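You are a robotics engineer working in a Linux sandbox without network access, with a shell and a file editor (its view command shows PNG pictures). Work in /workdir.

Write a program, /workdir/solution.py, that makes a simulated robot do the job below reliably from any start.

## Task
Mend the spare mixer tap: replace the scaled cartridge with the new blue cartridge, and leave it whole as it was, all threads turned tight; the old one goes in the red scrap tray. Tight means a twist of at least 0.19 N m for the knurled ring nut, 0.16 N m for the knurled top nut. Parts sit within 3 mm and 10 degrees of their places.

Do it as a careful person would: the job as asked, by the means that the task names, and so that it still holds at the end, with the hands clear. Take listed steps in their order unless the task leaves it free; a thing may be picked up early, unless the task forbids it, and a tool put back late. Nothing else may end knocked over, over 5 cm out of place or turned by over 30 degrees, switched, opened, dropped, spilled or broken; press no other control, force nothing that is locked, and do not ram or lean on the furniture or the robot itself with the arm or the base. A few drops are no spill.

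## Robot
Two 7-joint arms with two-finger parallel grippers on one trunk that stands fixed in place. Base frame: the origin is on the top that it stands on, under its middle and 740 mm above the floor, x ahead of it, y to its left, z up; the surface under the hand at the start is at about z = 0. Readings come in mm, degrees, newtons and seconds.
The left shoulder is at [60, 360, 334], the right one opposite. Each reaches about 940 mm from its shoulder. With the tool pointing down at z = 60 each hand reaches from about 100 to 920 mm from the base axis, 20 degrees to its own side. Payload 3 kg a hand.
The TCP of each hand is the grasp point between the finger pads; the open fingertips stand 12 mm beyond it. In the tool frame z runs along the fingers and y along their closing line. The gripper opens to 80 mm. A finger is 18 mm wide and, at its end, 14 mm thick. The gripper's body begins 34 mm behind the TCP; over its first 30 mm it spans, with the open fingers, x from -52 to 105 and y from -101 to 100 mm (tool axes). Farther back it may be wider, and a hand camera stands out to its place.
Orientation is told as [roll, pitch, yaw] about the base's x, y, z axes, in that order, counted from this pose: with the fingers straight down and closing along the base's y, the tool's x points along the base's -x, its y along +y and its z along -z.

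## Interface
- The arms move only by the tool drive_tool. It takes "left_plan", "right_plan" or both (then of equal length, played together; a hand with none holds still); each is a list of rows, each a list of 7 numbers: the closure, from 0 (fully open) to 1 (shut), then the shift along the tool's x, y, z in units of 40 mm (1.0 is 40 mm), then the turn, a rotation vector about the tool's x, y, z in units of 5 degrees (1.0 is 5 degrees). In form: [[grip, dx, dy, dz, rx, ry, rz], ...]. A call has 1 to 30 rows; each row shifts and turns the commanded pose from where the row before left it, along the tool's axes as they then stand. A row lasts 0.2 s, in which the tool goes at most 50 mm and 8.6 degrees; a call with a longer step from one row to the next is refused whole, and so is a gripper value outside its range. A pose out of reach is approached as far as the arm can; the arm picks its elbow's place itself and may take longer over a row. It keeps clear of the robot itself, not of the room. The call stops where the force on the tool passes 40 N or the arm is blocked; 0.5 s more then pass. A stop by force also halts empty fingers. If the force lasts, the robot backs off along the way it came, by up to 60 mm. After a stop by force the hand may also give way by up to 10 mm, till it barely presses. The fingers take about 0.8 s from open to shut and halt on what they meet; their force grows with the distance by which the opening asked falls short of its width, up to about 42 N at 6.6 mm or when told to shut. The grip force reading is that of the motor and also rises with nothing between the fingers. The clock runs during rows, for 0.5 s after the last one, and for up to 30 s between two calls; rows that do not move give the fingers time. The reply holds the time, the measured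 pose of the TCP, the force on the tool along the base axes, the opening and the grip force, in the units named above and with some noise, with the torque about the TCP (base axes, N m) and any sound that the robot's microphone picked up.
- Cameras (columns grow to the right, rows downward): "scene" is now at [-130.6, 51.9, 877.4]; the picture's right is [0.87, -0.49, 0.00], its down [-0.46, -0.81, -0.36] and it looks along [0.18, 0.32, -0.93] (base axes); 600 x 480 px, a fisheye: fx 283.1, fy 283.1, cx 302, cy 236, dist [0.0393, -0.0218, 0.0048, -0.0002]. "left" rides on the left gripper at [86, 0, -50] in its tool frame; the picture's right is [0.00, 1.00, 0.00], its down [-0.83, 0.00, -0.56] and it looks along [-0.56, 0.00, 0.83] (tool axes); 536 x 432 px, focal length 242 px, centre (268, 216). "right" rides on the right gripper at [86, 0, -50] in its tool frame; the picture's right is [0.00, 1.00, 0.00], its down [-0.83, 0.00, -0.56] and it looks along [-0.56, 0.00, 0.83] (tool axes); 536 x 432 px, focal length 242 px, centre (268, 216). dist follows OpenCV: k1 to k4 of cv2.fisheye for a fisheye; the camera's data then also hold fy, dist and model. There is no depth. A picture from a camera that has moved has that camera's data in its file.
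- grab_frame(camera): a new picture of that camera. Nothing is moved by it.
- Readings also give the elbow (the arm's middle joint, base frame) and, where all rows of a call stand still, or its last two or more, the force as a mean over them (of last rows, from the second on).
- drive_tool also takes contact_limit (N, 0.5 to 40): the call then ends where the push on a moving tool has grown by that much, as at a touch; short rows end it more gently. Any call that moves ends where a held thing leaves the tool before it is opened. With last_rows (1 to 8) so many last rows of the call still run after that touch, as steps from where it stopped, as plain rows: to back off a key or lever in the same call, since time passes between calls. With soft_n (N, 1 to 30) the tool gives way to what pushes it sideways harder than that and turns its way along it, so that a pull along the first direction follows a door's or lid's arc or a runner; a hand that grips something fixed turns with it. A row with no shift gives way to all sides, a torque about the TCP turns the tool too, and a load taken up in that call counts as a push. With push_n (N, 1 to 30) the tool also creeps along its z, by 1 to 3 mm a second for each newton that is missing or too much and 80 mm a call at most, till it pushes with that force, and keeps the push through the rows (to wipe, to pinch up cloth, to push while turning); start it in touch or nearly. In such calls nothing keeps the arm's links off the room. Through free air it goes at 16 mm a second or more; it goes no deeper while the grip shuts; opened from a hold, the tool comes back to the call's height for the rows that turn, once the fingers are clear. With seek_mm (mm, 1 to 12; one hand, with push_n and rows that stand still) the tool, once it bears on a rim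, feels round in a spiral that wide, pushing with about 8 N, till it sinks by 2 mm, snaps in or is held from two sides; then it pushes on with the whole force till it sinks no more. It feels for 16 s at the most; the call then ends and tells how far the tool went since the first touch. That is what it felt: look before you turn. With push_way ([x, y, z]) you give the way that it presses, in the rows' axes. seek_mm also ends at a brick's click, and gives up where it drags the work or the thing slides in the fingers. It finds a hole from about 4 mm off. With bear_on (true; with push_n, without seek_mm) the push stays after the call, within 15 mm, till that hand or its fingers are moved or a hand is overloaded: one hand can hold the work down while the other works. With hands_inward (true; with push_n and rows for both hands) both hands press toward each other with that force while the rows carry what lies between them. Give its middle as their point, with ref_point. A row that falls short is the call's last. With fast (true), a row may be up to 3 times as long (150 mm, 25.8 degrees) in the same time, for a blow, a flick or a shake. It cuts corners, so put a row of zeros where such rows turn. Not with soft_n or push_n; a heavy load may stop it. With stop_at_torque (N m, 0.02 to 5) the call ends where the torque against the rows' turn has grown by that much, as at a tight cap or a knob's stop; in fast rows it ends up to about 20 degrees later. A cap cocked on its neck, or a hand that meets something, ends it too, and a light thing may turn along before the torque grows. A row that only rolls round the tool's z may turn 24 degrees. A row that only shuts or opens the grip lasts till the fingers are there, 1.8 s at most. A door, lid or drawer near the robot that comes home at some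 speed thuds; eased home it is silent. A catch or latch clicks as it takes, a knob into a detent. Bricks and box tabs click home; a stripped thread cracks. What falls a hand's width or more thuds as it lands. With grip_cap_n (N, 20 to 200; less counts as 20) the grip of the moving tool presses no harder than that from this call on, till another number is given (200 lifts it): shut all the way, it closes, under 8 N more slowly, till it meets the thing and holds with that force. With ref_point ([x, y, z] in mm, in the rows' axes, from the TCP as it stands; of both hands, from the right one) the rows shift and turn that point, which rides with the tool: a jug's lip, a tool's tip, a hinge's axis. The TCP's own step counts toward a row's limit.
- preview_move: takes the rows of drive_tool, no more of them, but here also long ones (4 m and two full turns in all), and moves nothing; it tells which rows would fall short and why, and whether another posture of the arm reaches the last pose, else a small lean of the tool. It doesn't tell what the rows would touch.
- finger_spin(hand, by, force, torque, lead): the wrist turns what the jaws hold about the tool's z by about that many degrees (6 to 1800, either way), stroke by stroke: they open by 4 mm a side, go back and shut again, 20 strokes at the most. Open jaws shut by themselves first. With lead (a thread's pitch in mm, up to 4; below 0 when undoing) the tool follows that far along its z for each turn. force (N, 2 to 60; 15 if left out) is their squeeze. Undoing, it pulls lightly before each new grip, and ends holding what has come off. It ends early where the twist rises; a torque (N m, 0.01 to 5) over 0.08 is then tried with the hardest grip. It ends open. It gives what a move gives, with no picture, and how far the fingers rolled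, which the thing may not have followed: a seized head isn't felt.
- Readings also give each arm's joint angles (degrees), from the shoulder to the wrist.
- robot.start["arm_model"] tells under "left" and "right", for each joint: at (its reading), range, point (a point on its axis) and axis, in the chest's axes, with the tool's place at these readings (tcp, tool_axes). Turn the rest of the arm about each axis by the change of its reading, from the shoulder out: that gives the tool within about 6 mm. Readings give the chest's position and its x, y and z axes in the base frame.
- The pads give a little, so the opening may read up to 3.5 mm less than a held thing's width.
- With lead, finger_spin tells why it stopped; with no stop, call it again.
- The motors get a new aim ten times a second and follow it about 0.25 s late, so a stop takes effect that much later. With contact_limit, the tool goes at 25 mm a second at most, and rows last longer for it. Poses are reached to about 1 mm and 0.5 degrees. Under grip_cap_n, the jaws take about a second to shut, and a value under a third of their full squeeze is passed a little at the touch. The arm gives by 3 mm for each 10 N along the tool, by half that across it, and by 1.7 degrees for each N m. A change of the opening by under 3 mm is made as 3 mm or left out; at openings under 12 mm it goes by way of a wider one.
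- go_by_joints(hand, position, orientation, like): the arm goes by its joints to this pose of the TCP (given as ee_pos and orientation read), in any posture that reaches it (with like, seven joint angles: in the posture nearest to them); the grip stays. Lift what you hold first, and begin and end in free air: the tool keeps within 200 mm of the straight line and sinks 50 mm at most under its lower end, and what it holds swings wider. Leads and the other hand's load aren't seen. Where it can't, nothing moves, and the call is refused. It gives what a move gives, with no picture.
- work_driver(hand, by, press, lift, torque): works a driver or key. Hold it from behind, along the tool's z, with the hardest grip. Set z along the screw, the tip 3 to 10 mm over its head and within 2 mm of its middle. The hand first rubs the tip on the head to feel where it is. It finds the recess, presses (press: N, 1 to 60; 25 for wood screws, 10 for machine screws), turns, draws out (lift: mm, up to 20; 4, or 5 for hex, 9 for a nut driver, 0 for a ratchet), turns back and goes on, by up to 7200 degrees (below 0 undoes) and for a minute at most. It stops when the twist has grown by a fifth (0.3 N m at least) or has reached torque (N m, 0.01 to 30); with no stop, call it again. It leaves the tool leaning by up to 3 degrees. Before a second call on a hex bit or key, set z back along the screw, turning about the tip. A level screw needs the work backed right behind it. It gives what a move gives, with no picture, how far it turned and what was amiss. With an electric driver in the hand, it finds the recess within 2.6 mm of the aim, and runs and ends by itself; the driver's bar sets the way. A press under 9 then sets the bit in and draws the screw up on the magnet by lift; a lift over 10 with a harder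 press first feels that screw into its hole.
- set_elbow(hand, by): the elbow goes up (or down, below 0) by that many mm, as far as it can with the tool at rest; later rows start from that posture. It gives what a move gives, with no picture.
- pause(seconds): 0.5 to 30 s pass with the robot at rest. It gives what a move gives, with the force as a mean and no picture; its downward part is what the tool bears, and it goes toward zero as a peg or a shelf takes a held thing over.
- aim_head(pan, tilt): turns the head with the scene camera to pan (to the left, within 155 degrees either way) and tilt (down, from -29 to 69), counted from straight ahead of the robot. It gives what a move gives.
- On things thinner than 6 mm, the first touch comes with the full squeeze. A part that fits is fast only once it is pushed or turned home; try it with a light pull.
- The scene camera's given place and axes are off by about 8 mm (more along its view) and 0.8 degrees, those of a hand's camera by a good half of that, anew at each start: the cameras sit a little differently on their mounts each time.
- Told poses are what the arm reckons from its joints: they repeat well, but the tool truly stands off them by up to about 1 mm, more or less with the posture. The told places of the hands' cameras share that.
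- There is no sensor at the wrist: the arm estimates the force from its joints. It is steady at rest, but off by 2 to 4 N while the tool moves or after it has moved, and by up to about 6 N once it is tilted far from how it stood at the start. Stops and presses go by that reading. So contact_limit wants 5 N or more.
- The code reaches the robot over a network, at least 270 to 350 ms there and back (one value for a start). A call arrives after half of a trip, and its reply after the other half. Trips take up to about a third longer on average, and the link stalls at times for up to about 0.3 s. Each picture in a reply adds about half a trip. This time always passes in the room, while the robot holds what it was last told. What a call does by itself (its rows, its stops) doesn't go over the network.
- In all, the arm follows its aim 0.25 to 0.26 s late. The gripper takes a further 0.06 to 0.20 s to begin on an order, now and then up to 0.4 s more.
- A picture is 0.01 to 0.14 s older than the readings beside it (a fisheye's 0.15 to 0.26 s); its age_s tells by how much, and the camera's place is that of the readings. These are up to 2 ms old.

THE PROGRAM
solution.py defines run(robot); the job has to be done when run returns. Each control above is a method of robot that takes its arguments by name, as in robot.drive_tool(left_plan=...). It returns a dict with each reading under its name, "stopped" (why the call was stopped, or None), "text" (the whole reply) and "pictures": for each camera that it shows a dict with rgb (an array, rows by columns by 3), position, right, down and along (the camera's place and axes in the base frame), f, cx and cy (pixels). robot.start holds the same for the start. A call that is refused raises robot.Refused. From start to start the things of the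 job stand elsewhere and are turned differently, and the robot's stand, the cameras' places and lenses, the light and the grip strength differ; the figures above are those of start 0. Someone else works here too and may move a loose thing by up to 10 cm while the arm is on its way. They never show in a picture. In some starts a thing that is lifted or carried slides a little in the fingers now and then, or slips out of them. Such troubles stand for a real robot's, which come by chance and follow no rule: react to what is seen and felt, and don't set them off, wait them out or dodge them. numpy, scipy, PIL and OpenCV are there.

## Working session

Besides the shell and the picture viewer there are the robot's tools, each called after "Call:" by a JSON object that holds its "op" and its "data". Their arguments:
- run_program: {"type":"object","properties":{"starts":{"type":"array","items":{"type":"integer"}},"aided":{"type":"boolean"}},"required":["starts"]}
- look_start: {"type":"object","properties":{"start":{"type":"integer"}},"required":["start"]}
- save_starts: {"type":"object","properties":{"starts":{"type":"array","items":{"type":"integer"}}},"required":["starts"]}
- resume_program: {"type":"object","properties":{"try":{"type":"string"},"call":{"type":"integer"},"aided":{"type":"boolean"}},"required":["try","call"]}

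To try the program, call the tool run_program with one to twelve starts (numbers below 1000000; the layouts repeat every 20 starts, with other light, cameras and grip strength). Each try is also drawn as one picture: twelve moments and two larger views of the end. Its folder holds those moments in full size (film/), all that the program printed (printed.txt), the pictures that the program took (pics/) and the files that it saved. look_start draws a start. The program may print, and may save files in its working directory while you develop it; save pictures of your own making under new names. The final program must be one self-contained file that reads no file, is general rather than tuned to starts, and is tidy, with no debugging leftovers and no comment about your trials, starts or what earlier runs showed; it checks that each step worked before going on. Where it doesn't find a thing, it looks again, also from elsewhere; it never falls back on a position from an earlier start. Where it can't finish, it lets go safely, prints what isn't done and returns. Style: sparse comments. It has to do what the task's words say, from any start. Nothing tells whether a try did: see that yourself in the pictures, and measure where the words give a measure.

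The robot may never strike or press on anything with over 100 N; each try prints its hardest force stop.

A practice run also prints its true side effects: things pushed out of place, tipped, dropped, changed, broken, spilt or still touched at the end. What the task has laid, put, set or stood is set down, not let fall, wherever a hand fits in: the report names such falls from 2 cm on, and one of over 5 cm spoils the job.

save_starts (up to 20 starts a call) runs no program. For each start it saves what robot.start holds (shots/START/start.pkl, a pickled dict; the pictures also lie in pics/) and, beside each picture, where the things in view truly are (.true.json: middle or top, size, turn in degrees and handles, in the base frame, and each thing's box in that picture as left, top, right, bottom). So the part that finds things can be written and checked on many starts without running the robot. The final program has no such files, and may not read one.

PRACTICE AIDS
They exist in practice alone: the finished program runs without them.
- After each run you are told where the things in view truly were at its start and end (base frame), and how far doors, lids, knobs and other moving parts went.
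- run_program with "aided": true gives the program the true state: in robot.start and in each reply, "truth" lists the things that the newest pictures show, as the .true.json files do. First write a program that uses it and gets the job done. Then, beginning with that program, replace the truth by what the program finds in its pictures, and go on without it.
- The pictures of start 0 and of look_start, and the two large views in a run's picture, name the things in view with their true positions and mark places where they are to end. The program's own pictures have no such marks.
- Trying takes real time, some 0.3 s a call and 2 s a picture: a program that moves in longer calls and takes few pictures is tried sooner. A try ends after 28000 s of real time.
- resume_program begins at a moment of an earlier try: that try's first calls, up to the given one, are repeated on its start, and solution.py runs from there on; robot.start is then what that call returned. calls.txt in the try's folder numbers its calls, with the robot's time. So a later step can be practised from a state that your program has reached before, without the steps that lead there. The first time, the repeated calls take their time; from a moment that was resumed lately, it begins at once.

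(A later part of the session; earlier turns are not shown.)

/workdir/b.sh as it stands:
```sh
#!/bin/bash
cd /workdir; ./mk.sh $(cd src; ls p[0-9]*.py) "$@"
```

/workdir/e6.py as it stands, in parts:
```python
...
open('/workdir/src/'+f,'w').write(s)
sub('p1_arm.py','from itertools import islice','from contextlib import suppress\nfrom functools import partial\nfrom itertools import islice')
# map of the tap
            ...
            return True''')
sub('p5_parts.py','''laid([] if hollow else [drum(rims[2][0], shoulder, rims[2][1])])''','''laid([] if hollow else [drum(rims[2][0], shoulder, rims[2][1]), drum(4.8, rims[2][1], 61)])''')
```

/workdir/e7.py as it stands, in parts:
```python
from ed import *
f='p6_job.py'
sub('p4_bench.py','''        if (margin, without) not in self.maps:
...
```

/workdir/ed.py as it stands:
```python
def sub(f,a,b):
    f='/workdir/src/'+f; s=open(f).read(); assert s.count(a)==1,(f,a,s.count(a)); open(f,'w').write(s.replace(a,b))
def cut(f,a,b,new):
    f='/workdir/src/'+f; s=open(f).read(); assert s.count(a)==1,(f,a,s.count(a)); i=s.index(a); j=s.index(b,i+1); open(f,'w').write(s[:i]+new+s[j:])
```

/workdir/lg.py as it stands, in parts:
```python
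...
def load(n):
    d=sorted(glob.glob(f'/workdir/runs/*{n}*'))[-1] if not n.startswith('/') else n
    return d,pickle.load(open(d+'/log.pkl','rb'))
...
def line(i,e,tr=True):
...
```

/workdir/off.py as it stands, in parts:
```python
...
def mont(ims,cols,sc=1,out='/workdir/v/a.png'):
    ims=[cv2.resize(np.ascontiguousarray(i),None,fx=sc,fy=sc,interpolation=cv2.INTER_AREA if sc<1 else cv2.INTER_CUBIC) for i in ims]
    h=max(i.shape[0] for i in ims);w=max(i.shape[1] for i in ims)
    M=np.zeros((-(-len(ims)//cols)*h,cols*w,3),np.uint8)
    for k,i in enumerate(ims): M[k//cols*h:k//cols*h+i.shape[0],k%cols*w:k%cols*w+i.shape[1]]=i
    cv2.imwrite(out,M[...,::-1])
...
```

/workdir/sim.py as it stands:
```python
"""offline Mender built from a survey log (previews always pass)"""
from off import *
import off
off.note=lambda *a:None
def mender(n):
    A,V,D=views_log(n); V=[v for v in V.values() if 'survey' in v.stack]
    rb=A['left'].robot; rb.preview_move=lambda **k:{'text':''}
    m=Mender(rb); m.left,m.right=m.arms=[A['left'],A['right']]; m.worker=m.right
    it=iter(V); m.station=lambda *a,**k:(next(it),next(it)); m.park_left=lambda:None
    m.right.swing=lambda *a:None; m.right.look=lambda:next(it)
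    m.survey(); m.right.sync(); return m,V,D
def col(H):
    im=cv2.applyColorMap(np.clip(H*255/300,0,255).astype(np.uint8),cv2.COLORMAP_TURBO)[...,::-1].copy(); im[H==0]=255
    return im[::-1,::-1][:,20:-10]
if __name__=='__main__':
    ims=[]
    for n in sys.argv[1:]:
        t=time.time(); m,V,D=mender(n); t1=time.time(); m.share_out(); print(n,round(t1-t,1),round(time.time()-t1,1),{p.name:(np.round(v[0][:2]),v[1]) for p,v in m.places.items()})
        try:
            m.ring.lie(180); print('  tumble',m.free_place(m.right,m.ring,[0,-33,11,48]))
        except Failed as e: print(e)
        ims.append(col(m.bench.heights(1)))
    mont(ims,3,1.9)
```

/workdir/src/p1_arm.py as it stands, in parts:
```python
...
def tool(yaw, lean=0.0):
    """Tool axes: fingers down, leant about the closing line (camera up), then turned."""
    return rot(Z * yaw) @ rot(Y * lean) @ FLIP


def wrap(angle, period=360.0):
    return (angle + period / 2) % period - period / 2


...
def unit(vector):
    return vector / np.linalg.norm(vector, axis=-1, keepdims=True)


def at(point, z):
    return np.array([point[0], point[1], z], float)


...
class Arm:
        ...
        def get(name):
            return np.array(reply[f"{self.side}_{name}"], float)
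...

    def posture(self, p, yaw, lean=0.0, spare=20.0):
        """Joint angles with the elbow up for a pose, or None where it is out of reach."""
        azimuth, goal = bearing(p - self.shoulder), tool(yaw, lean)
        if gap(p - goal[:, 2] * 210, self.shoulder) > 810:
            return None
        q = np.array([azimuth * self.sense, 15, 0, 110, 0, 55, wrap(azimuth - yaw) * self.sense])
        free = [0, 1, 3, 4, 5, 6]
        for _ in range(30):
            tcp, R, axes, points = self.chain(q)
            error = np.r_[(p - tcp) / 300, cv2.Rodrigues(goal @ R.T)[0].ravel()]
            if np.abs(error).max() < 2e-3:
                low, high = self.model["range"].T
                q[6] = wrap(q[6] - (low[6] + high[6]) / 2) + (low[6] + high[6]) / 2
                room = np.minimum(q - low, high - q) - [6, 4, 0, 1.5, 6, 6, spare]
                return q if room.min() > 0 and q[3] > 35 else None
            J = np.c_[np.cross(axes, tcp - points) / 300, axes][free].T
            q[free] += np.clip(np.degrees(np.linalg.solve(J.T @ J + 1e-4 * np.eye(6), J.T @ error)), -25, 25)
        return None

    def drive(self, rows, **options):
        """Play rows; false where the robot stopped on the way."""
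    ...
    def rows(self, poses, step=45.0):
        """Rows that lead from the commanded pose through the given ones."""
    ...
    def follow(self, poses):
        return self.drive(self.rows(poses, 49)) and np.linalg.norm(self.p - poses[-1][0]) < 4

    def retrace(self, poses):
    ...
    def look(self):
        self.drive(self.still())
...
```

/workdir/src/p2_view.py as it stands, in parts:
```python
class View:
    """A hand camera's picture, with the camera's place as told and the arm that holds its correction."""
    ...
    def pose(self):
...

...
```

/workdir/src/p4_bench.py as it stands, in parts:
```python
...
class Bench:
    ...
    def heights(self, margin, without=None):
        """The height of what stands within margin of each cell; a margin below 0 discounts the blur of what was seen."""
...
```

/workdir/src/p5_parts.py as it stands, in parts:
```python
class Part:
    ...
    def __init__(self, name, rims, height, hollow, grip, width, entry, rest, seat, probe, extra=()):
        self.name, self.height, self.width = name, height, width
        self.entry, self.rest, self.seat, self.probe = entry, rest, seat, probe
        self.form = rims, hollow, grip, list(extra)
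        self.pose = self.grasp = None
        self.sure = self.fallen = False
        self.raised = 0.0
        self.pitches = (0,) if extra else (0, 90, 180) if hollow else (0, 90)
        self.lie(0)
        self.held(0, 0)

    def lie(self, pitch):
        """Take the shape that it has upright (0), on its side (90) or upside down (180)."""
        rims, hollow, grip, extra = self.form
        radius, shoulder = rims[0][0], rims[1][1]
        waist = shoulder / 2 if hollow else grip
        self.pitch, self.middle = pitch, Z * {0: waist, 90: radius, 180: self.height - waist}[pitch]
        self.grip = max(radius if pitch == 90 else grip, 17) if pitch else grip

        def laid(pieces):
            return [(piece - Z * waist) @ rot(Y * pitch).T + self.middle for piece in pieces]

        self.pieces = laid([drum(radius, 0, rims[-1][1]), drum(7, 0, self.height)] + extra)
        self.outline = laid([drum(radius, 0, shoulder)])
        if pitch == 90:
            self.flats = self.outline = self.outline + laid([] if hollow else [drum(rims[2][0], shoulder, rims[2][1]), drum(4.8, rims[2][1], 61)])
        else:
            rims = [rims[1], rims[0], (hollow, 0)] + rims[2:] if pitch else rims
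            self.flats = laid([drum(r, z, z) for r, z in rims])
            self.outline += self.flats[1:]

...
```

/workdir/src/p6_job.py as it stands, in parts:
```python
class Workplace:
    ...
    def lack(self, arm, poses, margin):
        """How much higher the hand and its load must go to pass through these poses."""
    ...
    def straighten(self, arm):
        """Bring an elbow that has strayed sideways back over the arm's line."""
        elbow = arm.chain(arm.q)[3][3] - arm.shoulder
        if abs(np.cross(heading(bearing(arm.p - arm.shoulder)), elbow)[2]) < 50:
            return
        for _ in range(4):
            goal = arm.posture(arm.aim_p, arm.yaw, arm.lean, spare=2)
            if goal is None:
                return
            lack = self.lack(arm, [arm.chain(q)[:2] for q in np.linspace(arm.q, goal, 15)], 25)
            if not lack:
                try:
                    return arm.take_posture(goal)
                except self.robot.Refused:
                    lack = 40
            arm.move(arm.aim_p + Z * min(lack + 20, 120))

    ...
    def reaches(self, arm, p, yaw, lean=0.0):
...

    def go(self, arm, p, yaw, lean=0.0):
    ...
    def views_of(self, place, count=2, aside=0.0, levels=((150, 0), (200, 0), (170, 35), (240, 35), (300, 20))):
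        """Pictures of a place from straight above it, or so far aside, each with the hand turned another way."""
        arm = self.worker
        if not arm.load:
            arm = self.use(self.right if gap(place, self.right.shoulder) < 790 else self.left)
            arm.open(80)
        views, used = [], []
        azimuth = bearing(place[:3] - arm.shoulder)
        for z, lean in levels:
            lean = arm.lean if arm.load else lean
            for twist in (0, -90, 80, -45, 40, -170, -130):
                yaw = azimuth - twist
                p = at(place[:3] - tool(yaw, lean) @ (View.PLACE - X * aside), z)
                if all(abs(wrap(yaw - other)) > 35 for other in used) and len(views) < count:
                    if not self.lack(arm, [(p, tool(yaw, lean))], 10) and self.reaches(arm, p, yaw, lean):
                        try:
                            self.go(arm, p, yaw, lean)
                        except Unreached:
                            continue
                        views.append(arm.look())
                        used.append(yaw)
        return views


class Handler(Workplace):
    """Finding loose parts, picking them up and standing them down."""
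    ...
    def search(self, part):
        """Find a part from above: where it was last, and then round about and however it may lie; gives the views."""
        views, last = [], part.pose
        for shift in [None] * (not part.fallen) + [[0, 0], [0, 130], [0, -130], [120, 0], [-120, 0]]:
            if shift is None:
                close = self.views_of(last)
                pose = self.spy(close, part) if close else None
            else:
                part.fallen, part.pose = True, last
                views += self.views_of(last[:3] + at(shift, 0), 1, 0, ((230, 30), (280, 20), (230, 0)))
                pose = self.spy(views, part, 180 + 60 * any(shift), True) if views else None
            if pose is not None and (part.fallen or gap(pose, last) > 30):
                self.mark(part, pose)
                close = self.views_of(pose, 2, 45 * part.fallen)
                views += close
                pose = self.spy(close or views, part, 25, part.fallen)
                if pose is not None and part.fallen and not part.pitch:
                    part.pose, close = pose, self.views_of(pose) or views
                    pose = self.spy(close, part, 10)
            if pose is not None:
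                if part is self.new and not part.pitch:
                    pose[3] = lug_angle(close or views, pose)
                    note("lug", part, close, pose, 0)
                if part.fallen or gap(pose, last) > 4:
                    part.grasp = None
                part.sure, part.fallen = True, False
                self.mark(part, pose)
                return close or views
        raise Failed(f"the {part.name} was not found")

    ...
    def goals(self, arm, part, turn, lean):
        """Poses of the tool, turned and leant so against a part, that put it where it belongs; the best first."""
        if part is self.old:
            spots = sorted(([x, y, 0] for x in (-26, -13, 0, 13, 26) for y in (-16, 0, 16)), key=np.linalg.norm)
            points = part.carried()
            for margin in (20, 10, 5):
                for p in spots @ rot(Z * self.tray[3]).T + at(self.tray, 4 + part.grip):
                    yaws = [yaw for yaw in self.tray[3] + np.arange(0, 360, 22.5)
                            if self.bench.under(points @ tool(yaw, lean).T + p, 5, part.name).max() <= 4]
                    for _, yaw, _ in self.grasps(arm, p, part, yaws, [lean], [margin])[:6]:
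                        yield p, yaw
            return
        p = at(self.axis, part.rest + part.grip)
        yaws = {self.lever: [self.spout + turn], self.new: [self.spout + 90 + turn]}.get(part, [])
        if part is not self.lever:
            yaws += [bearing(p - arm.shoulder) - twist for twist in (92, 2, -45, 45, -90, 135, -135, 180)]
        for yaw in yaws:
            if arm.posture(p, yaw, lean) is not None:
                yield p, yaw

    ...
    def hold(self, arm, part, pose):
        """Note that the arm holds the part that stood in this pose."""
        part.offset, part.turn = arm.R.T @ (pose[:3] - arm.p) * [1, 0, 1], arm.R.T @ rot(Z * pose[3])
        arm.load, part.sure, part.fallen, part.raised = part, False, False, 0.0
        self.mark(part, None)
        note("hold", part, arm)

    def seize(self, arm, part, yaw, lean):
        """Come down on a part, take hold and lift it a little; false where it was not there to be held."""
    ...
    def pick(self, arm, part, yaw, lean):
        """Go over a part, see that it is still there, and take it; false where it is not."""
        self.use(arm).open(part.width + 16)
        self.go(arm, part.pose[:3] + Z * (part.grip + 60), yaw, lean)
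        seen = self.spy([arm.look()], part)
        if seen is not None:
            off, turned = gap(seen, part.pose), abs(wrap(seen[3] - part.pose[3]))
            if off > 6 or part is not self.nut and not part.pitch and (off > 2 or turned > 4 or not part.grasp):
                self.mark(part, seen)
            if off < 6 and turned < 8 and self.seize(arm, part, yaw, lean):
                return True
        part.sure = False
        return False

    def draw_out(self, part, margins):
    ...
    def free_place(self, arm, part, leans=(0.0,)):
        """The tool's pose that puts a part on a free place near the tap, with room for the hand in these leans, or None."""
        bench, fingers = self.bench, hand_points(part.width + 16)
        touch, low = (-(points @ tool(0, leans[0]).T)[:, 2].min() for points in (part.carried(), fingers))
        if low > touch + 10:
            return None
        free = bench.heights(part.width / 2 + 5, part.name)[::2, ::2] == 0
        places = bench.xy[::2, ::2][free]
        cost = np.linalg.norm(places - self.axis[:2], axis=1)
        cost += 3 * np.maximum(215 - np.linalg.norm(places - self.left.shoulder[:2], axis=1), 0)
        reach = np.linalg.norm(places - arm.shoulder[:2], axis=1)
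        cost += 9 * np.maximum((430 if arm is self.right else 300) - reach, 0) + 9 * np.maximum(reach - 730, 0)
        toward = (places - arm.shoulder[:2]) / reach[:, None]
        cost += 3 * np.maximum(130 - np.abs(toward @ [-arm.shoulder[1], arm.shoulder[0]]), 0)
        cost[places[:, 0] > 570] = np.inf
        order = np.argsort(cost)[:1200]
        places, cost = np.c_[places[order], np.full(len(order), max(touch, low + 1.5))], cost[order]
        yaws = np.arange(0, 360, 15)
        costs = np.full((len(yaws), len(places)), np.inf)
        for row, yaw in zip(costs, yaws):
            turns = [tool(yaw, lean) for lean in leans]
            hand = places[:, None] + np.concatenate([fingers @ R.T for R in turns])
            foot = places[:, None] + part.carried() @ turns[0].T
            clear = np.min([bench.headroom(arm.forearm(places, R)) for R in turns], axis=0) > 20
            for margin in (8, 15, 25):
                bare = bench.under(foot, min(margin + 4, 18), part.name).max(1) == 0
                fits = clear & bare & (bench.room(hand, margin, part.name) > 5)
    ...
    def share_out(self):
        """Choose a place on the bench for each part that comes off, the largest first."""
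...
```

```bash
cd /workdir && python lg.py 034_start108 505 545 | cut -c1-260; python - <<'E'
from lg import *
d,D=load('034_start108')
for i in range(509,540):
    r=D['log'][i].get('reply',{})
    if 'right_joint angles' in r: print(i,r['right_joint angles'],r['right_elbow'],r['left_joint angles'],r['left_elbow'])
E
```

```text
505 740s r install:dome/make_fast:dome/standing:dome/feel/move [231.2  46.3 128.1] y-25 w30.0 F[0 1 3] T-0.01 STOP heard: snap | stopped in row 10 (right hand): the force on the tool changed by as much as was asked; the comma
506 741s r install:dome/make_fast:dome/standing:dome/move [230.9  44.7 174.3] y-25 w30.0 F[ 1  1 -2] T-0.01 
507 prev install:lever/take:lever/choose_grasp:lever/reaches/course/can NO
508 prev install:lever/take:lever/choose_grasp:lever/reaches/course/can ok
509 743s r install:lever/take:lever/pick:lever/open [230.9  44.7 174. ] y-25 w52.9 F[ 1  1 -1] T-0.01 
510 prev install:lever/take:lever/pick:lever/go/course/can NO
511 prev install:lever/take:lever/pick:lever/go/course/can ok
512 749s r install:lever/take:lever/pick:lever/go/follow [258.6 400.2 262.7] y135 w52.9 F[ 0  1 -2] T0.03 
513 751s r install:lever/take:lever/pick:lever/go/follow [259.3 400.7  74.9] y135 w52.9 F[ 0  3 -2] T0.02 
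514 752s r install:lever/take:lever/pick:lever/look [259.6 400.5  74.9] y135 w52.9 F[ 1  3 -2] T0.03 
515 LOOK install:lever/take:lever/pick:lever/look new[231  45 107]y-89t0 lev[315 396   8]y-31t0 dome[232  45 103]y95t0 nut[310 209   8]y175t0 old[230 286  40]y-45t0 tray[232 285  13]y-90t0
516 754s r install:lever/take:lever/search:lever/views_of/open [259.5 400.5  74.8] y135 w79.9 F[ 1  3 -2] T0.02 
517 prev tall:lever/take:lever/search:lever/views_of/reaches/course/can ok
518 756s r tall:lever/take:lever/search:lever/views_of/go/straighten/move [258.7 400.2 195.1] y135 w79.9 F[ 0  1 -1] T-0.01 
519 758s r tall:lever/take:lever/search:lever/views_of/go/straighten/move [258.3 399.5 307.2] y135 w79.9 F[-1  1 -1] T-0.03 right hand out of reach, approached as far as the arm can: row 3 (row 3: the arm is stretched; short by 7.0 mm
520 prev install:lever/take:lever/search:lever/views_of/go/course/can NO
521 prev install:lever/take:lever/search:lever/views_of/go/course/can NO
522 prev install:lever/take:lever/search:lever/views_of/go/course/can NO
523 prev install:lever/take:lever/search:lever/views_of/go/course/can NO
524 prev nstall:lever/take:lever/search:lever/views_of/go/make_room/can NO
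525 prev nstall:lever/take:lever/search:lever/views_of/go/make_room/can ok
526 762s r all:lever/take:lever/search:lever/views_of/go/make_room/follow [289.9 325.5 307.4] y135 w79.9 F[ 0  2 -1] T0.03 
527 765s r er/take:lever/search:lever/views_of/go/straighten/take_posture [292.7 327.2 315.1] y135 w79.9 F[-2  1 -1] T0.06 
528 prev install:lever/take:lever/search:lever/views_of/go/course/can ok
529 769s r install:lever/take:lever/search:lever/views_of/go/follow [266.7 406.2 204.6] y159 w79.9 F[0 3 0] T-0.06 
530 771s r install:lever/take:lever/search:lever/views_of/go/follow [260.8 405.  181. ] y160 w79.9 F[0 3 0] T0.08 STOP the left upper arm leant on something, up to 46 N | stopped in row 2 (left hand): the arm was blocked (upper a
531 774s r stall:lever/take:lever/search:lever/views_of/go/retrace/follow [292.5 327.2 315. ] y134 w79.9 F[-1  4 -2] T0.03 the left upper arm leant on something, up to 30 N
532 777s r er/take:lever/search:lever/views_of/go/straighten/take_posture [292.4 327.1 315.3] y135 w79.9 F[ 0  3 -1] T0.01 
533 prev install:lever/take:lever/search:lever/views_of/go/course/can ok
534 781s r install:lever/take:lever/search:lever/views_of/go/follow [266.5 406.3 149.7] y159 w79.9 F[ 0  2 -1] T0.10 
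535 784s r tall:lever/take:lever/search:lever/views_of/go/straighten/move [266.  403.9 268.8] y159 w79.9 F[ 1  1 -1] T0.03 
536 785s r install:lever/take:lever/search:lever/views_of/go/follow [266.7 405.9 169. ] y159 w79.9 F[-1  0 -2] T-0.02 right hand out of reach, approached as far as the arm can: row 3 (row 3: the arm would meet the other arm; sho
537 788s r stall:lever/take:lever/search:lever/views_of/go/retrace/follow [292.  326.1 315. ] y135 w79.9 F[1 3 0] T-0.03 
538 791s r er/take:lever/search:lever/views_of/go/straighten/take_posture [292.6 326.5 315.9] y135 w79.9 F[ 0  2 -1] T-0.08 
539 prev install:lever/take:lever/search:lever/views_of/go/course/can ok
540 794s r install:lever/take:lever/search:lever/views_of/go/follow [267.8 407.4 205.2] y159 w79.9 F[0 3 0] T-0.06 
541 797s r install:lever/take:lever/search:lever/views_of/go/follow [267.  407.3 148.9] y158 w79.9 F[ 1  0 -2] T0.02 
542 798s r install:lever/take:lever/search:lever/views_of/look [267.  407.4 149.2] y158 w79.9 F[ 1  0 -1] T0.01 
543 LOOK install:lever/take:lever/search:lever/views_of/look new[231  45 107]y-89t0 lev[315 396   8]y-31t0 dome[232  45 103]y95t0 nut[310 209   8]y175t0 old[230 286  40]y-45t0 tray[232 285  13]y-90t0
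544 prev tall:lever/take:lever/search:lever/views_of/reaches/course/can ok
509 [71.0, -2.5, -3.9, 148.6, -0.4, 34.0, 92.4] [88.0, -297.0, 653.1] [-134.8, 15.1, -5.6, 109.8, 1.8, 55.2, -1.3] [-60.1, 468.8, 618.1]
512 [68.2, 55.2, 15.9, 44.9, -13.4, 81.0, -55.2] [151.9, -68.9, 449.1] [-134.7, 15.1, -5.6, 109.8, 1.8, 55.2, -1.3] [-60.1, 468.8, 618.1]
513 [50.2, 79.0, 57.4, 50.4, -59.9, 73.3, -41.8] [211.0, -71.0, 351.0] [-134.7, 15.1, -5.6, 109.8, 1.8, 55.2, -1.4] [-60.1, 468.8, 618.1]
514 [50.1, 78.9, 57.4, 50.5, -59.9, 73.3, -41.7] [211.0, -71.0, 351.0] [-134.7, 15.1, -5.6, 109.8, 1.8, 55.2, -1.4] [-60.1, 468.8, 618.1]
516 [50.1, 78.9, 57.4, 50.5, -59.9, 73.3, -41.7] [211.0, -71.0, 351.0] [-134.7, 15.1, -5.6, 109.8, 1.8, 55.2, -1.4] [-60.1, 468.8, 618.1]
518 [49.2, 70.4, 62.2, 50.1, -57.3, 82.9, -42.3] [208.0, -76.8, 404.1] [-134.7, 15.1, -5.6, 109.9, 1.8, 55.2, -1.4] [-60.1, 468.8, 618.1]
519 [63.9, 67.9, 54.4, 23.1, -49.6, 97.3, -52.1] [137.0, -51.0, 408.9] [-134.7, 15.1, -5.6, 109.8, 1.8, 55.2, -1.4] [-60.1, 468.8, 618.1]
526 [31.6, 52.4, 66.3, 71.8, -47.2, 83.3, -42.0] [251.2, -154.0, 501.0] [-134.7, 15.1, -5.7, 109.8, 1.8, 55.2, -1.4] [-59.0, 469.0, 618.0]
527 [71.0, 34.0, 0.5, 72.2, -0.2, 73.6, -63.2] [139.0, -128.0, 549.9] [-134.7, 15.1, -5.7, 109.8, 1.8, 55.2, -1.4] [-60.0, 469.1, 618.0]
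529 [60.7, 63.0, 33.5, 44.2, -30.2, 78.9, -74.8] [173.1, -64.9, 415.9] [-134.7, 15.1, -5.7, 109.8, 1.8, 55.2, -1.4] [-60.0, 469.1, 618.0]
530 [53.2, 72.5, 59.3, 43.6, -55.8, 84.2, -69.6] [191.0, -66.2, 389.0] [-134.7, 15.1, -5.7, 109.8, 1.8, 55.2, -1.4] [-60.0, 469.1, 618.0]
531 [32.9, 51.8, 64.9, 69.6, -45.6, 84.3, -42.9] [246.0, -150.9, 501.9] [-134.7, 15.1, -5.7, 109.8, 1.8, 55.2, -1.4] [-60.0, 469.1, 618.0]
532 [71.4, 33.9, -0.1, 72.3, 0.0, 73.5, -63.3] [138.0, -128.1, 549.7] [-134.7, 15.1, -5.7, 109.8, 1.8, 55.2, -1.4] [-60.0, 469.1, 618.0]
534 [50.0, 80.2, 72.3, 44.0, -70.3, 85.3, -67.5] [203.2, -68.0, 363.0] [-134.7, 15.2, -5.7, 109.8, 1.8, 55.2, -1.4] [-60.0, 469.1, 618.0]
535 [61.3, 73.0, 66.6, 24.4, -61.9, 96.5, -75.1] [143.1, -50.0, 394.9] [-134.7, 15.1, -5.7, 109.8, 1.8, 55.2, -1.4] [-60.0, 469.1, 618.0]
536 [51.7, 74.7, 62.6, 44.1, -59.4, 83.4, -68.6] [197.9, -67.9, 381.0] [-134.7, 15.2, -5.7, 109.8, 1.8, 55.2, -1.4] [-60.0, 469.1, 618.0]
537 [29.8, 57.5, 74.2, 70.0, -54.5, 87.7, -40.0] [262.1, -152.8, 484.9] [-134.7, 15.2, -5.7, 109.8, 1.8, 55.3, -1.4] [-60.0, 469.1, 618.0]
538 [71.1, 34.1, 0.3, 71.8, -0.1, 74.2, -63.5] [139.0, -128.0, 549.2] [-134.7, 15.1, -5.7, 109.8, 1.8, 55.2, -1.4] [-60.0, 469.1, 618.0]
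```

```bash
cd /workdir && ls runs/034_start108/ runs/034_start108/film; cat runs/034_start108/printed.txt | tail
```

```text
runs/034_start108/:
calls.txt
film
film.png
log.pkl
notes.txt
pics
printed.txt
solution.py

runs/034_start108/film:
00_0s.png
01_37s.png
02_85s.png
03_122s.png
04_176s.png
05_247s.png
06_380s.png
07_524s.png
08_648s.png
09_765s.png
10_947s.png
11_1089s.png
The tap is mended.
```

```bash
cd /workdir && cat t20.py off.py | head -70
```

```text
from sim import *
ims=[]
for n in sys.argv[1:]:
    m,V,D=mender(n); H=m.bench.heights(1).copy(); 
    m.right.aim_p=np.array([300.,100,300]); m.share_out(); print(n,{p.name:(np.round(v[0][:2]),v[1]) for p,v in m.places.items()})
    im=col(m.bench.heights(1)); im=cv2.resize(im,None,fx=4,fy=4,interpolation=cv2.INTER_NEAREST)[60:,130:-260]; ims.append(im)
mont(ims,2,1)
"""offline helpers"""
import pickle,glob,json,sys,time,os
import numpy as np,cv2
exec(''.join(open(f).read() for f in sorted(glob.glob('/workdir/src/p[0-9]*.py'))))
def loadpic(f):
    j=json.load(open(f[:-4]+'.json')); j['rgb']=cv2.imread(f)[...,::-1].copy(); return j
class Rb: pass
def arms_of(start,d):
    r=Rb(); r.start=dict(start); r.start['pictures']={s:loadpic(f'{d}/pics/000_{s}.png') for s in ('left','right')}
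    A={s:Arm(r,s) for s in ('left','right')}
    for a in A.values(): a.pair=list(A.values())
    return A
def survey(d):
    D=pickle.load(open(d+'/data.pkl','rb')); A=arms_of(D['start'],d); V=[]
    for s in D['shots']:
        [a.read(s['reply']) for a in A.values()]; v=View(s['pic'],A[s['side']]); v.tag=s['tag']; v.reply=s['reply']; V.append(v)
    return A,V,D['truth']
SURV=sorted(glob.glob('/workdir/runs/019_*')+glob.glob('/workdir/runs/020_*'))
def mont(ims,cols,sc=1,out='/workdir/v/a.png'):
    ims=[cv2.resize(np.ascontiguousarray(i),None,fx=sc,fy=sc,interpolation=cv2.INTER_AREA if sc<1 else cv2.INTER_CUBIC) for i in ims]
    h=max(i.shape[0] for i in ims);w=max(i.shape[1] for i in ims)
    M=np.zeros((-(-len(ims)//cols)*h,cols*w,3),np.uint8)
    for k,i in enumerate(ims): M[k//cols*h:k//cols*h+i.shape[0],k%cols*w:k%cols*w+i.shape[1]]=i
    cv2.imwrite(out,M[...,::-1])
def draw(v,pieces,sc=3,box_=None,col=(0,255,0),im=None,pad=25):
    e,s,w,n=trace(v,pieces,2)
    if im is None: im=cv2.resize(v.rgb,None,fx=sc,fy=sc,interpolation=cv2.INTER_CUBIC)
    for p in w: cv2.circle(im,tuple(np.round((p+0.5)*sc-0.5).astype(int)),1 if sc>3 else 0,col,-1)
    if box_ is None: return im
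    c=(w.min(0)+w.max(0))/2 if len(w) else v.size/2
    return cv2.getRectSubPix(im,(box_[0]*sc,box_[1]*sc),tuple(map(float,c*sc)))
import lg
def views_log(n):
    """-> arms, dict(index->View), D ; views carry .stack, .truth, .mount"""
    d,D=lg.load(n); A=arms_of(D['start'],d); V={}
    for i,e in enumerate(D['log']):
        r=e.get('reply')
        if not r: continue
        if 'left_ee_pos' in r:
            for a in A.values(): a.read(r)
        if 'pic' in e:
            p=dict(e['pic']); p['rgb']=cv2.imdecode(p['rgb'],1)
            v=View(p,A[e['kw']['camera']]); v.stack='/'.join(e['stack']); v.truth={t['name']:t for t in r.get('truth',[])}; v.mount=e['mount']; v.i=i
            V[i]=v; v.arm.mount=e['mount']
    return A,V,D
```

View /workdir/runs/034_start108/film/07_524s.png

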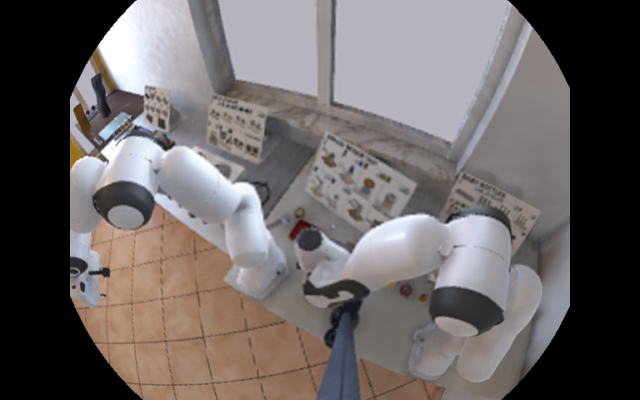

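```bash
cd /workdir && cp -r src old/src_c7a && python - <<'E'
from ed import *
# 1. lie keeps its state when the pitch stays
sub('p5_parts.py','''        self.pitches = (0,) if extra else (0, 90, 180) if hollow else (0, 90)
        self.lie(0)''','''        self.pitch, self.pitches = None, (0,) if extra else (0, 90, 180) if hollow else (0, 90)
        self.lie(0)''')
sub('p5_parts.py','''        rims, hollow, grip, extra = self.form
''','''        if pitch == self.pitch:
            return
        rims, hollow, grip, extra = self.form
''')
sub('p5_parts.py','self.sure = self.fallen = False','self.sure = self.fallen = self.hidden = False')
# 2. hidden parts
sub('p6_job.py','''            if off < 6 and turned < 8 and self.seize(arm, part, yaw, lean):
                return True
        part.sure = False
        return False
''','''            there = off < 6 and turned < 8
        else:
            # The hand's own view may be blocked: trust a part that was found unmoved after the last such miss.
            there, part.hidden = part.hidden, True
        if there and self.seize(arm, part, yaw, lean):
            return True
        part.sure = False
        return False
''')
sub('p6_job.py','''                    part.grasp = None
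                part.sure, part.fallen = True, False''','''                    part.grasp, part.hidden = None, False
                part.sure, part.fallen = True, False''')
sub('p6_job.py','''        arm.load, part.sure, part.fallen, part.raised = part, False, False, 0.0
''','''        arm.load, part.raised = part, 0.0
        part.sure = part.fallen = part.hidden = False
''')
# 3. dome keeps its yaw
sub('p6_job.py','''        yaws = {self.lever: [self.spout + turn], self.new: [self.spout + 90 + turn]}.get(part, [])
''','''        yaws = {self.lever: [self.spout + turn], self.nut: [], self.ring: []}.get(part, [self.spout + 90 + turn])
''')
E
grep -n "def goals" -A22 src/p6_job.py | tail -9; python - <<'E'
import sys; sys.path.insert(0,'/workdir')
from lg import *
d,D=load('034_start108')
print(D['start']['arm_model']['left']['range'],D['start']['arm_model']['right']['range'])
E
```

```text
309-        if part is not self.lever:
310-            yaws += [bearing(p - arm.shoulder) - twist for twist in (92, 2, -45, 45, -90, 135, -135, 180)]
311-        for yaw in yaws:
312-            if arm.posture(p, yaw, lean) is not None:
313-                yield p, yaw
314-
315-    def choose_grasp(self, part, margins=ROOMY):
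316-        """The arm, yaw and lean with which a part can be taken and brought where it belongs, or None."""
317-        p, facing = part.pose[:3] + Z * part.grip, part.pose[3]
[[-164.0, 164.0], [-99.0, 99.0], [-164.0, 164.0], [6.0, 174.0], [-164.0, 164.0], [-33.0, 179.0], [-209.0, 119.0]] [[-164.0, 164.0], [-99.0, 99.0], [-164.0, 164.0], [6.0, 174.0], [-164.0, 164.0], [-33.0, 179.0], [-209.0, 119.0]]
```

```bash
cd /workdir && cat > t21.py <<'E'
from sim import *
ims=[]
for n in sys.argv[1:]:
    m,V,D=mender(n)
    m.right.aim_p=np.array([300.,100,300]); m.share_out(); print(n,{p.name:(np.round(v[0][:2]),v[1]) for p,v in m.places.items()})
    H=m.bench.heights(1); im=cv2.applyColorMap(np.clip(H*255/300,0,255).astype(np.uint8),cv2.COLORMAP_TURBO)[...,::-1].copy(); im[H==0]=255
    im=cv2.resize(im[::-1,::-1],None,fx=4,fy=4,interpolation=cv2.INTER_NEAREST)
    px=lambda x,y:(int((860-y)/5*4),int((750-x)/5*4))
    for x in range(0,701,100): cv2.putText(im,str(x),px(x,620),0,0.4,(0,0,0)); cv2.line(im,px(x,620),px(x,-400),(170,170,170))
    for y in range(-400,601,100): cv2.putText(im,str(y),px(-60,y),0,0.4,(0,0,0)); cv2.line(im,px(-60,y),px(700,y),(170,170,170))
    ims.append(im[60:,180:-100])
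mont(ims,1 if len(ims)<2 else 2,1 if len(ims)<3 else 0.8)
E
python t21.py 034_start108
```

```text
034_start108 {'lever': (array([100., 120.]), np.int64(270)), 'dome': (array([ 20., 110.]), np.int64(255)), 'ring nut': (array([310., 360.]), np.int64(0)), 'top nut': (array([310., 210.]), np.int64(0))}
```

View /workdir/v/a.png

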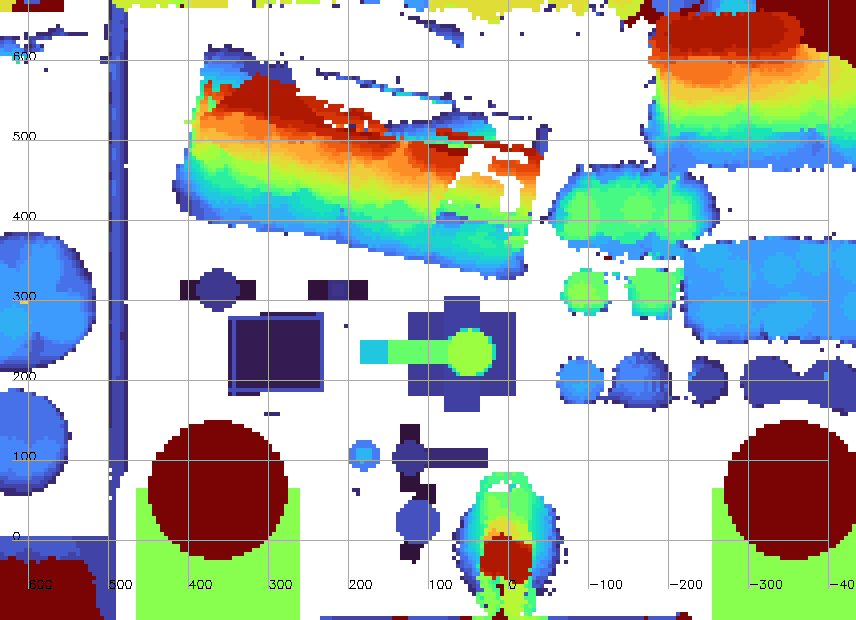

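```bash
cd /workdir && python - <<'E'
from ed import *
sub('p1_arm.py','''    def posture(self, p, yaw''','''    def cramped(self, p):
        """How much the arm lacks of easy room by the mast and the other shoulder, with the tool at one place or at each of many."""
        toward = unit((p - self.shoulder) * [1, 1, 0])
        beside = np.cross(Z, toward)
        mast = (130 - np.abs(beside @ self.shoulder)) * (toward @ self.shoulder < 0)
        shoulder = 90 - np.linalg.norm((p - toward * 88 + beside * 130 - self.shoulder * [1, -1, 1])[..., :2], axis=-1)
        return np.maximum(np.maximum(mast, 3 * shoulder), 0)

    def posture(self, p, yaw''')
sub('p1_arm.py','''        return self.drive(self.rows(poses, 49)) and np.linalg.norm(self.p - poses[-1][0]) < 4
''','''        """Go through poses, slowly where the elbow has to give way to the robot itself."""
        step = 20 if self.cramped(self.p) or self.cramped(poses[-1][0]) else 49
        return self.drive(self.rows(poses, step)) and np.linalg.norm(self.p - poses[-1][0]) < 4
''')
sub('p6_job.py','''elbow)[2]) < 50:
''','''elbow)[2]) < 50 or arm.cramped(arm.p):
''')
cut('p6_job.py','''        places = bench.xy[::2, ::2][free]
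''','''        yaws = np.arange(0, 360, 15)
''','''        places = np.c_[bench.xy[::2, ::2][free], np.full(free.sum(), max(touch, low + 1.5))]
        cost, reach, left = (np.linalg.norm((places - point)[:, :2], axis=1) for point in (self.axis, arm.shoulder, self.left.shoulder))
        cost += 9 * np.maximum((430 if arm is self.right else 300) - reach, 0) + 9 * np.maximum(reach - 730, 0)
        cost += 3 * np.maximum(215 - left, 0) + 3 * arm.cramped(places)
        cost[places[:, 0] > 570] = np.inf
        order = np.argsort(cost)[:1200]
        places, cost = places[order], cost[order]
''')
cut('p6_job.py','''        for z, lean in levels:
            lean = arm.lean if arm.load else lean
''','''        return views


class Handler''','''        poses = [(z, arm.lean if arm.load else lean, azimuth - twist) for z, lean in levels for twist in (0, -90, 80, -45, 40, -170, -130)]
        poses = [(at(place[:3] - tool(yaw, lean) @ (View.PLACE - X * aside), z), yaw, lean) for z, lean, yaw in poses]
        for p, yaw, lean in sorted(poses, key=lambda pose: arm.cramped(pose[0]) > 40):
            if len(views) < count and all(abs(wrap(yaw - other)) > 35 for other in used):
                if not self.lack(arm, [(p, tool(yaw, lean))], 10) and self.reaches(arm, p, yaw, lean):
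                    with suppress(Unreached):
                        self.go(arm, p, yaw, lean)
                        views.append(arm.look())
                        used.append(yaw)
''')
E
python t21.py 034_start108 034_start96 034_start90 034_start87; sed -n 58,60p runs/034_start108/notes.txt;  sed -n 14,16p runs/034_start108/notes.txt; python lg.py 034_start108 170 190 LOOK
```

```text
034_start108 {'lever': (array([100., 120.]), np.int64(270)), 'dome': (array([ 20., 110.]), np.int64(255)), 'ring nut': (array([310., 360.]), np.int64(0)), 'top nut': (array([310., 210.]), np.int64(0))}
034_start96 {'lever': (array([310., 260.]), np.int64(225)), 'dome': (array([150.,  60.]), np.int64(225)), 'ring nut': (array([350., 310.]), np.int64(15)), 'top nut': (array([280., 330.]), np.int64(135))}
034_start90 {'lever': (array([370., 110.]), np.int64(45)), 'dome': (array([330., 200.]), np.int64(180)), 'ring nut': (array([140., 160.]), np.int64(0)), 'top nut': (array([130.,  70.]), np.int64(0))}
034_start87 {'lever': (array([190., 180.]), np.int64(180)), 'dome': (array([160.,  90.]), np.int64(180)), 'ring nut': (array([100., 110.]), np.int64(195)), 'top nut': (array([180., 250.]), np.int64(105))}
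509 choice lever [20 15 10  5] (np.float64(494.49485799534517), 0)
516 spy lever v1 1.31p0e[-2.2 -0.2] 0.49p0e[ 18.3 -29.5] 0.47p0e[-94.5 -52.8] moved92 tilt0
516 bar 148 err -1 0.82
177 carry lever r at[261.1 400.6  74.1] lean-0 w37.4 inhand[ 0.3 -0.6  8.1] tilt4 
179 down lever -1.0
183 spy lever v1 1.49p0e[-0.9  1. ] moved1 tilt0
176 LOOK ver/lay_aside:lever/set_down:lever/touch_down:lever/note:lever new[103 178  36]y-69t0 lev[227 421  66]y-30t4 dome[232  45 103]y-90t0 nut[310 209   8]y175t0 tray[232 285  13]y-90t0
182 LOOK remove:lever/lay_aside:lever/set_down:lever/look new[103 178  36]y-69t0 lev[227 420   8]y-30t0 dome[232  45 103]y-90t0 nut[310 209   8]y175t0 tray[232 285  13]y-90t0
```

View /workdir/v/a.png

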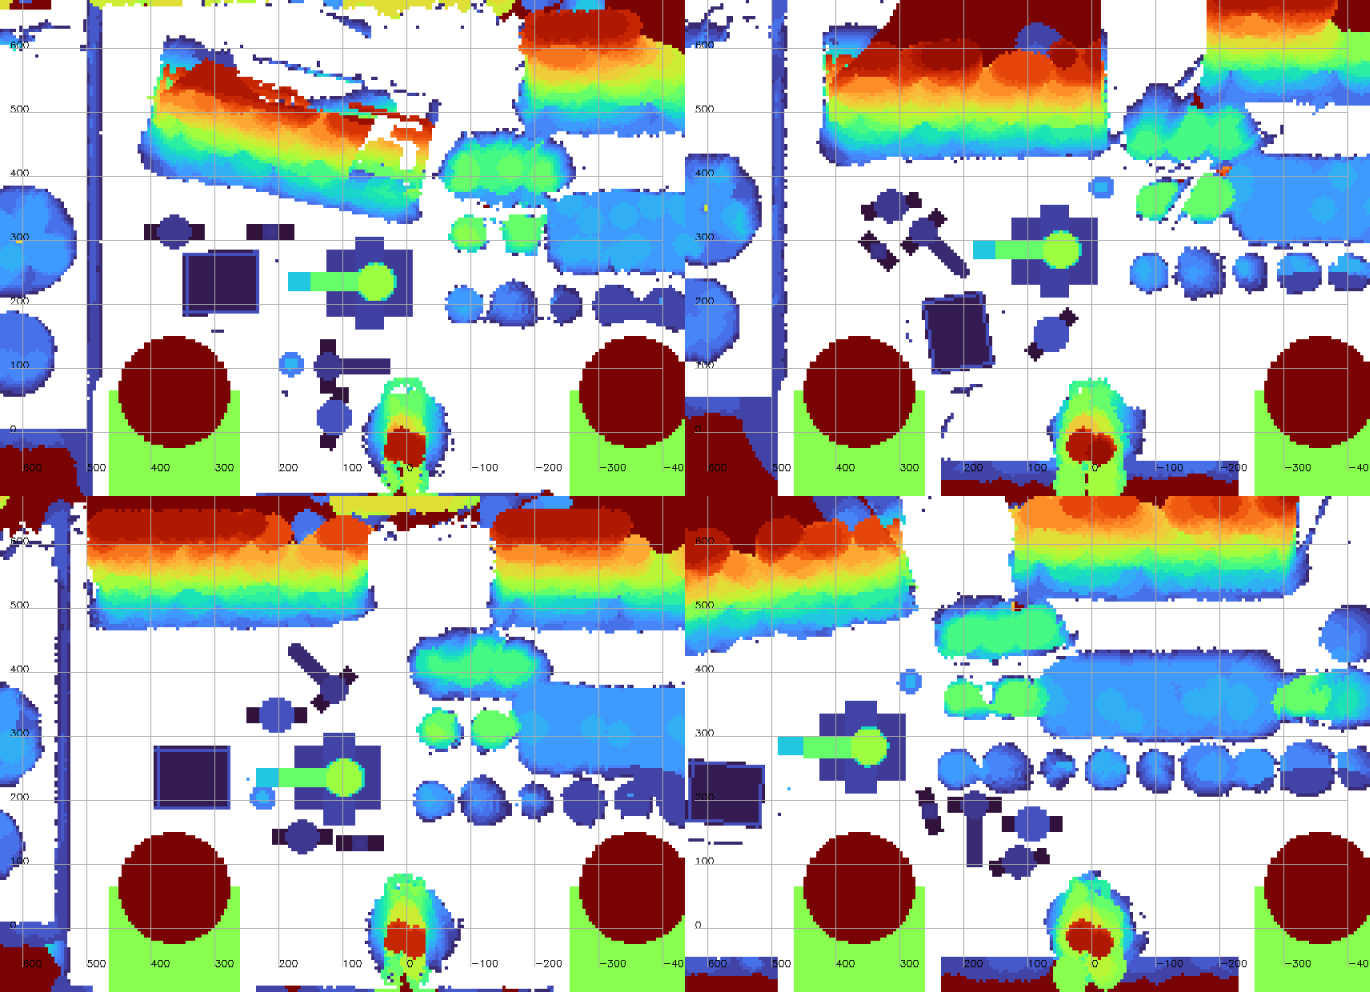

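```bash
cd /workdir && ./b.sh dev1.py dev2.py && python -m pyflakes solution.py
```

```text
1813 ../solution.py
python3.13: No module named pyflakes
```

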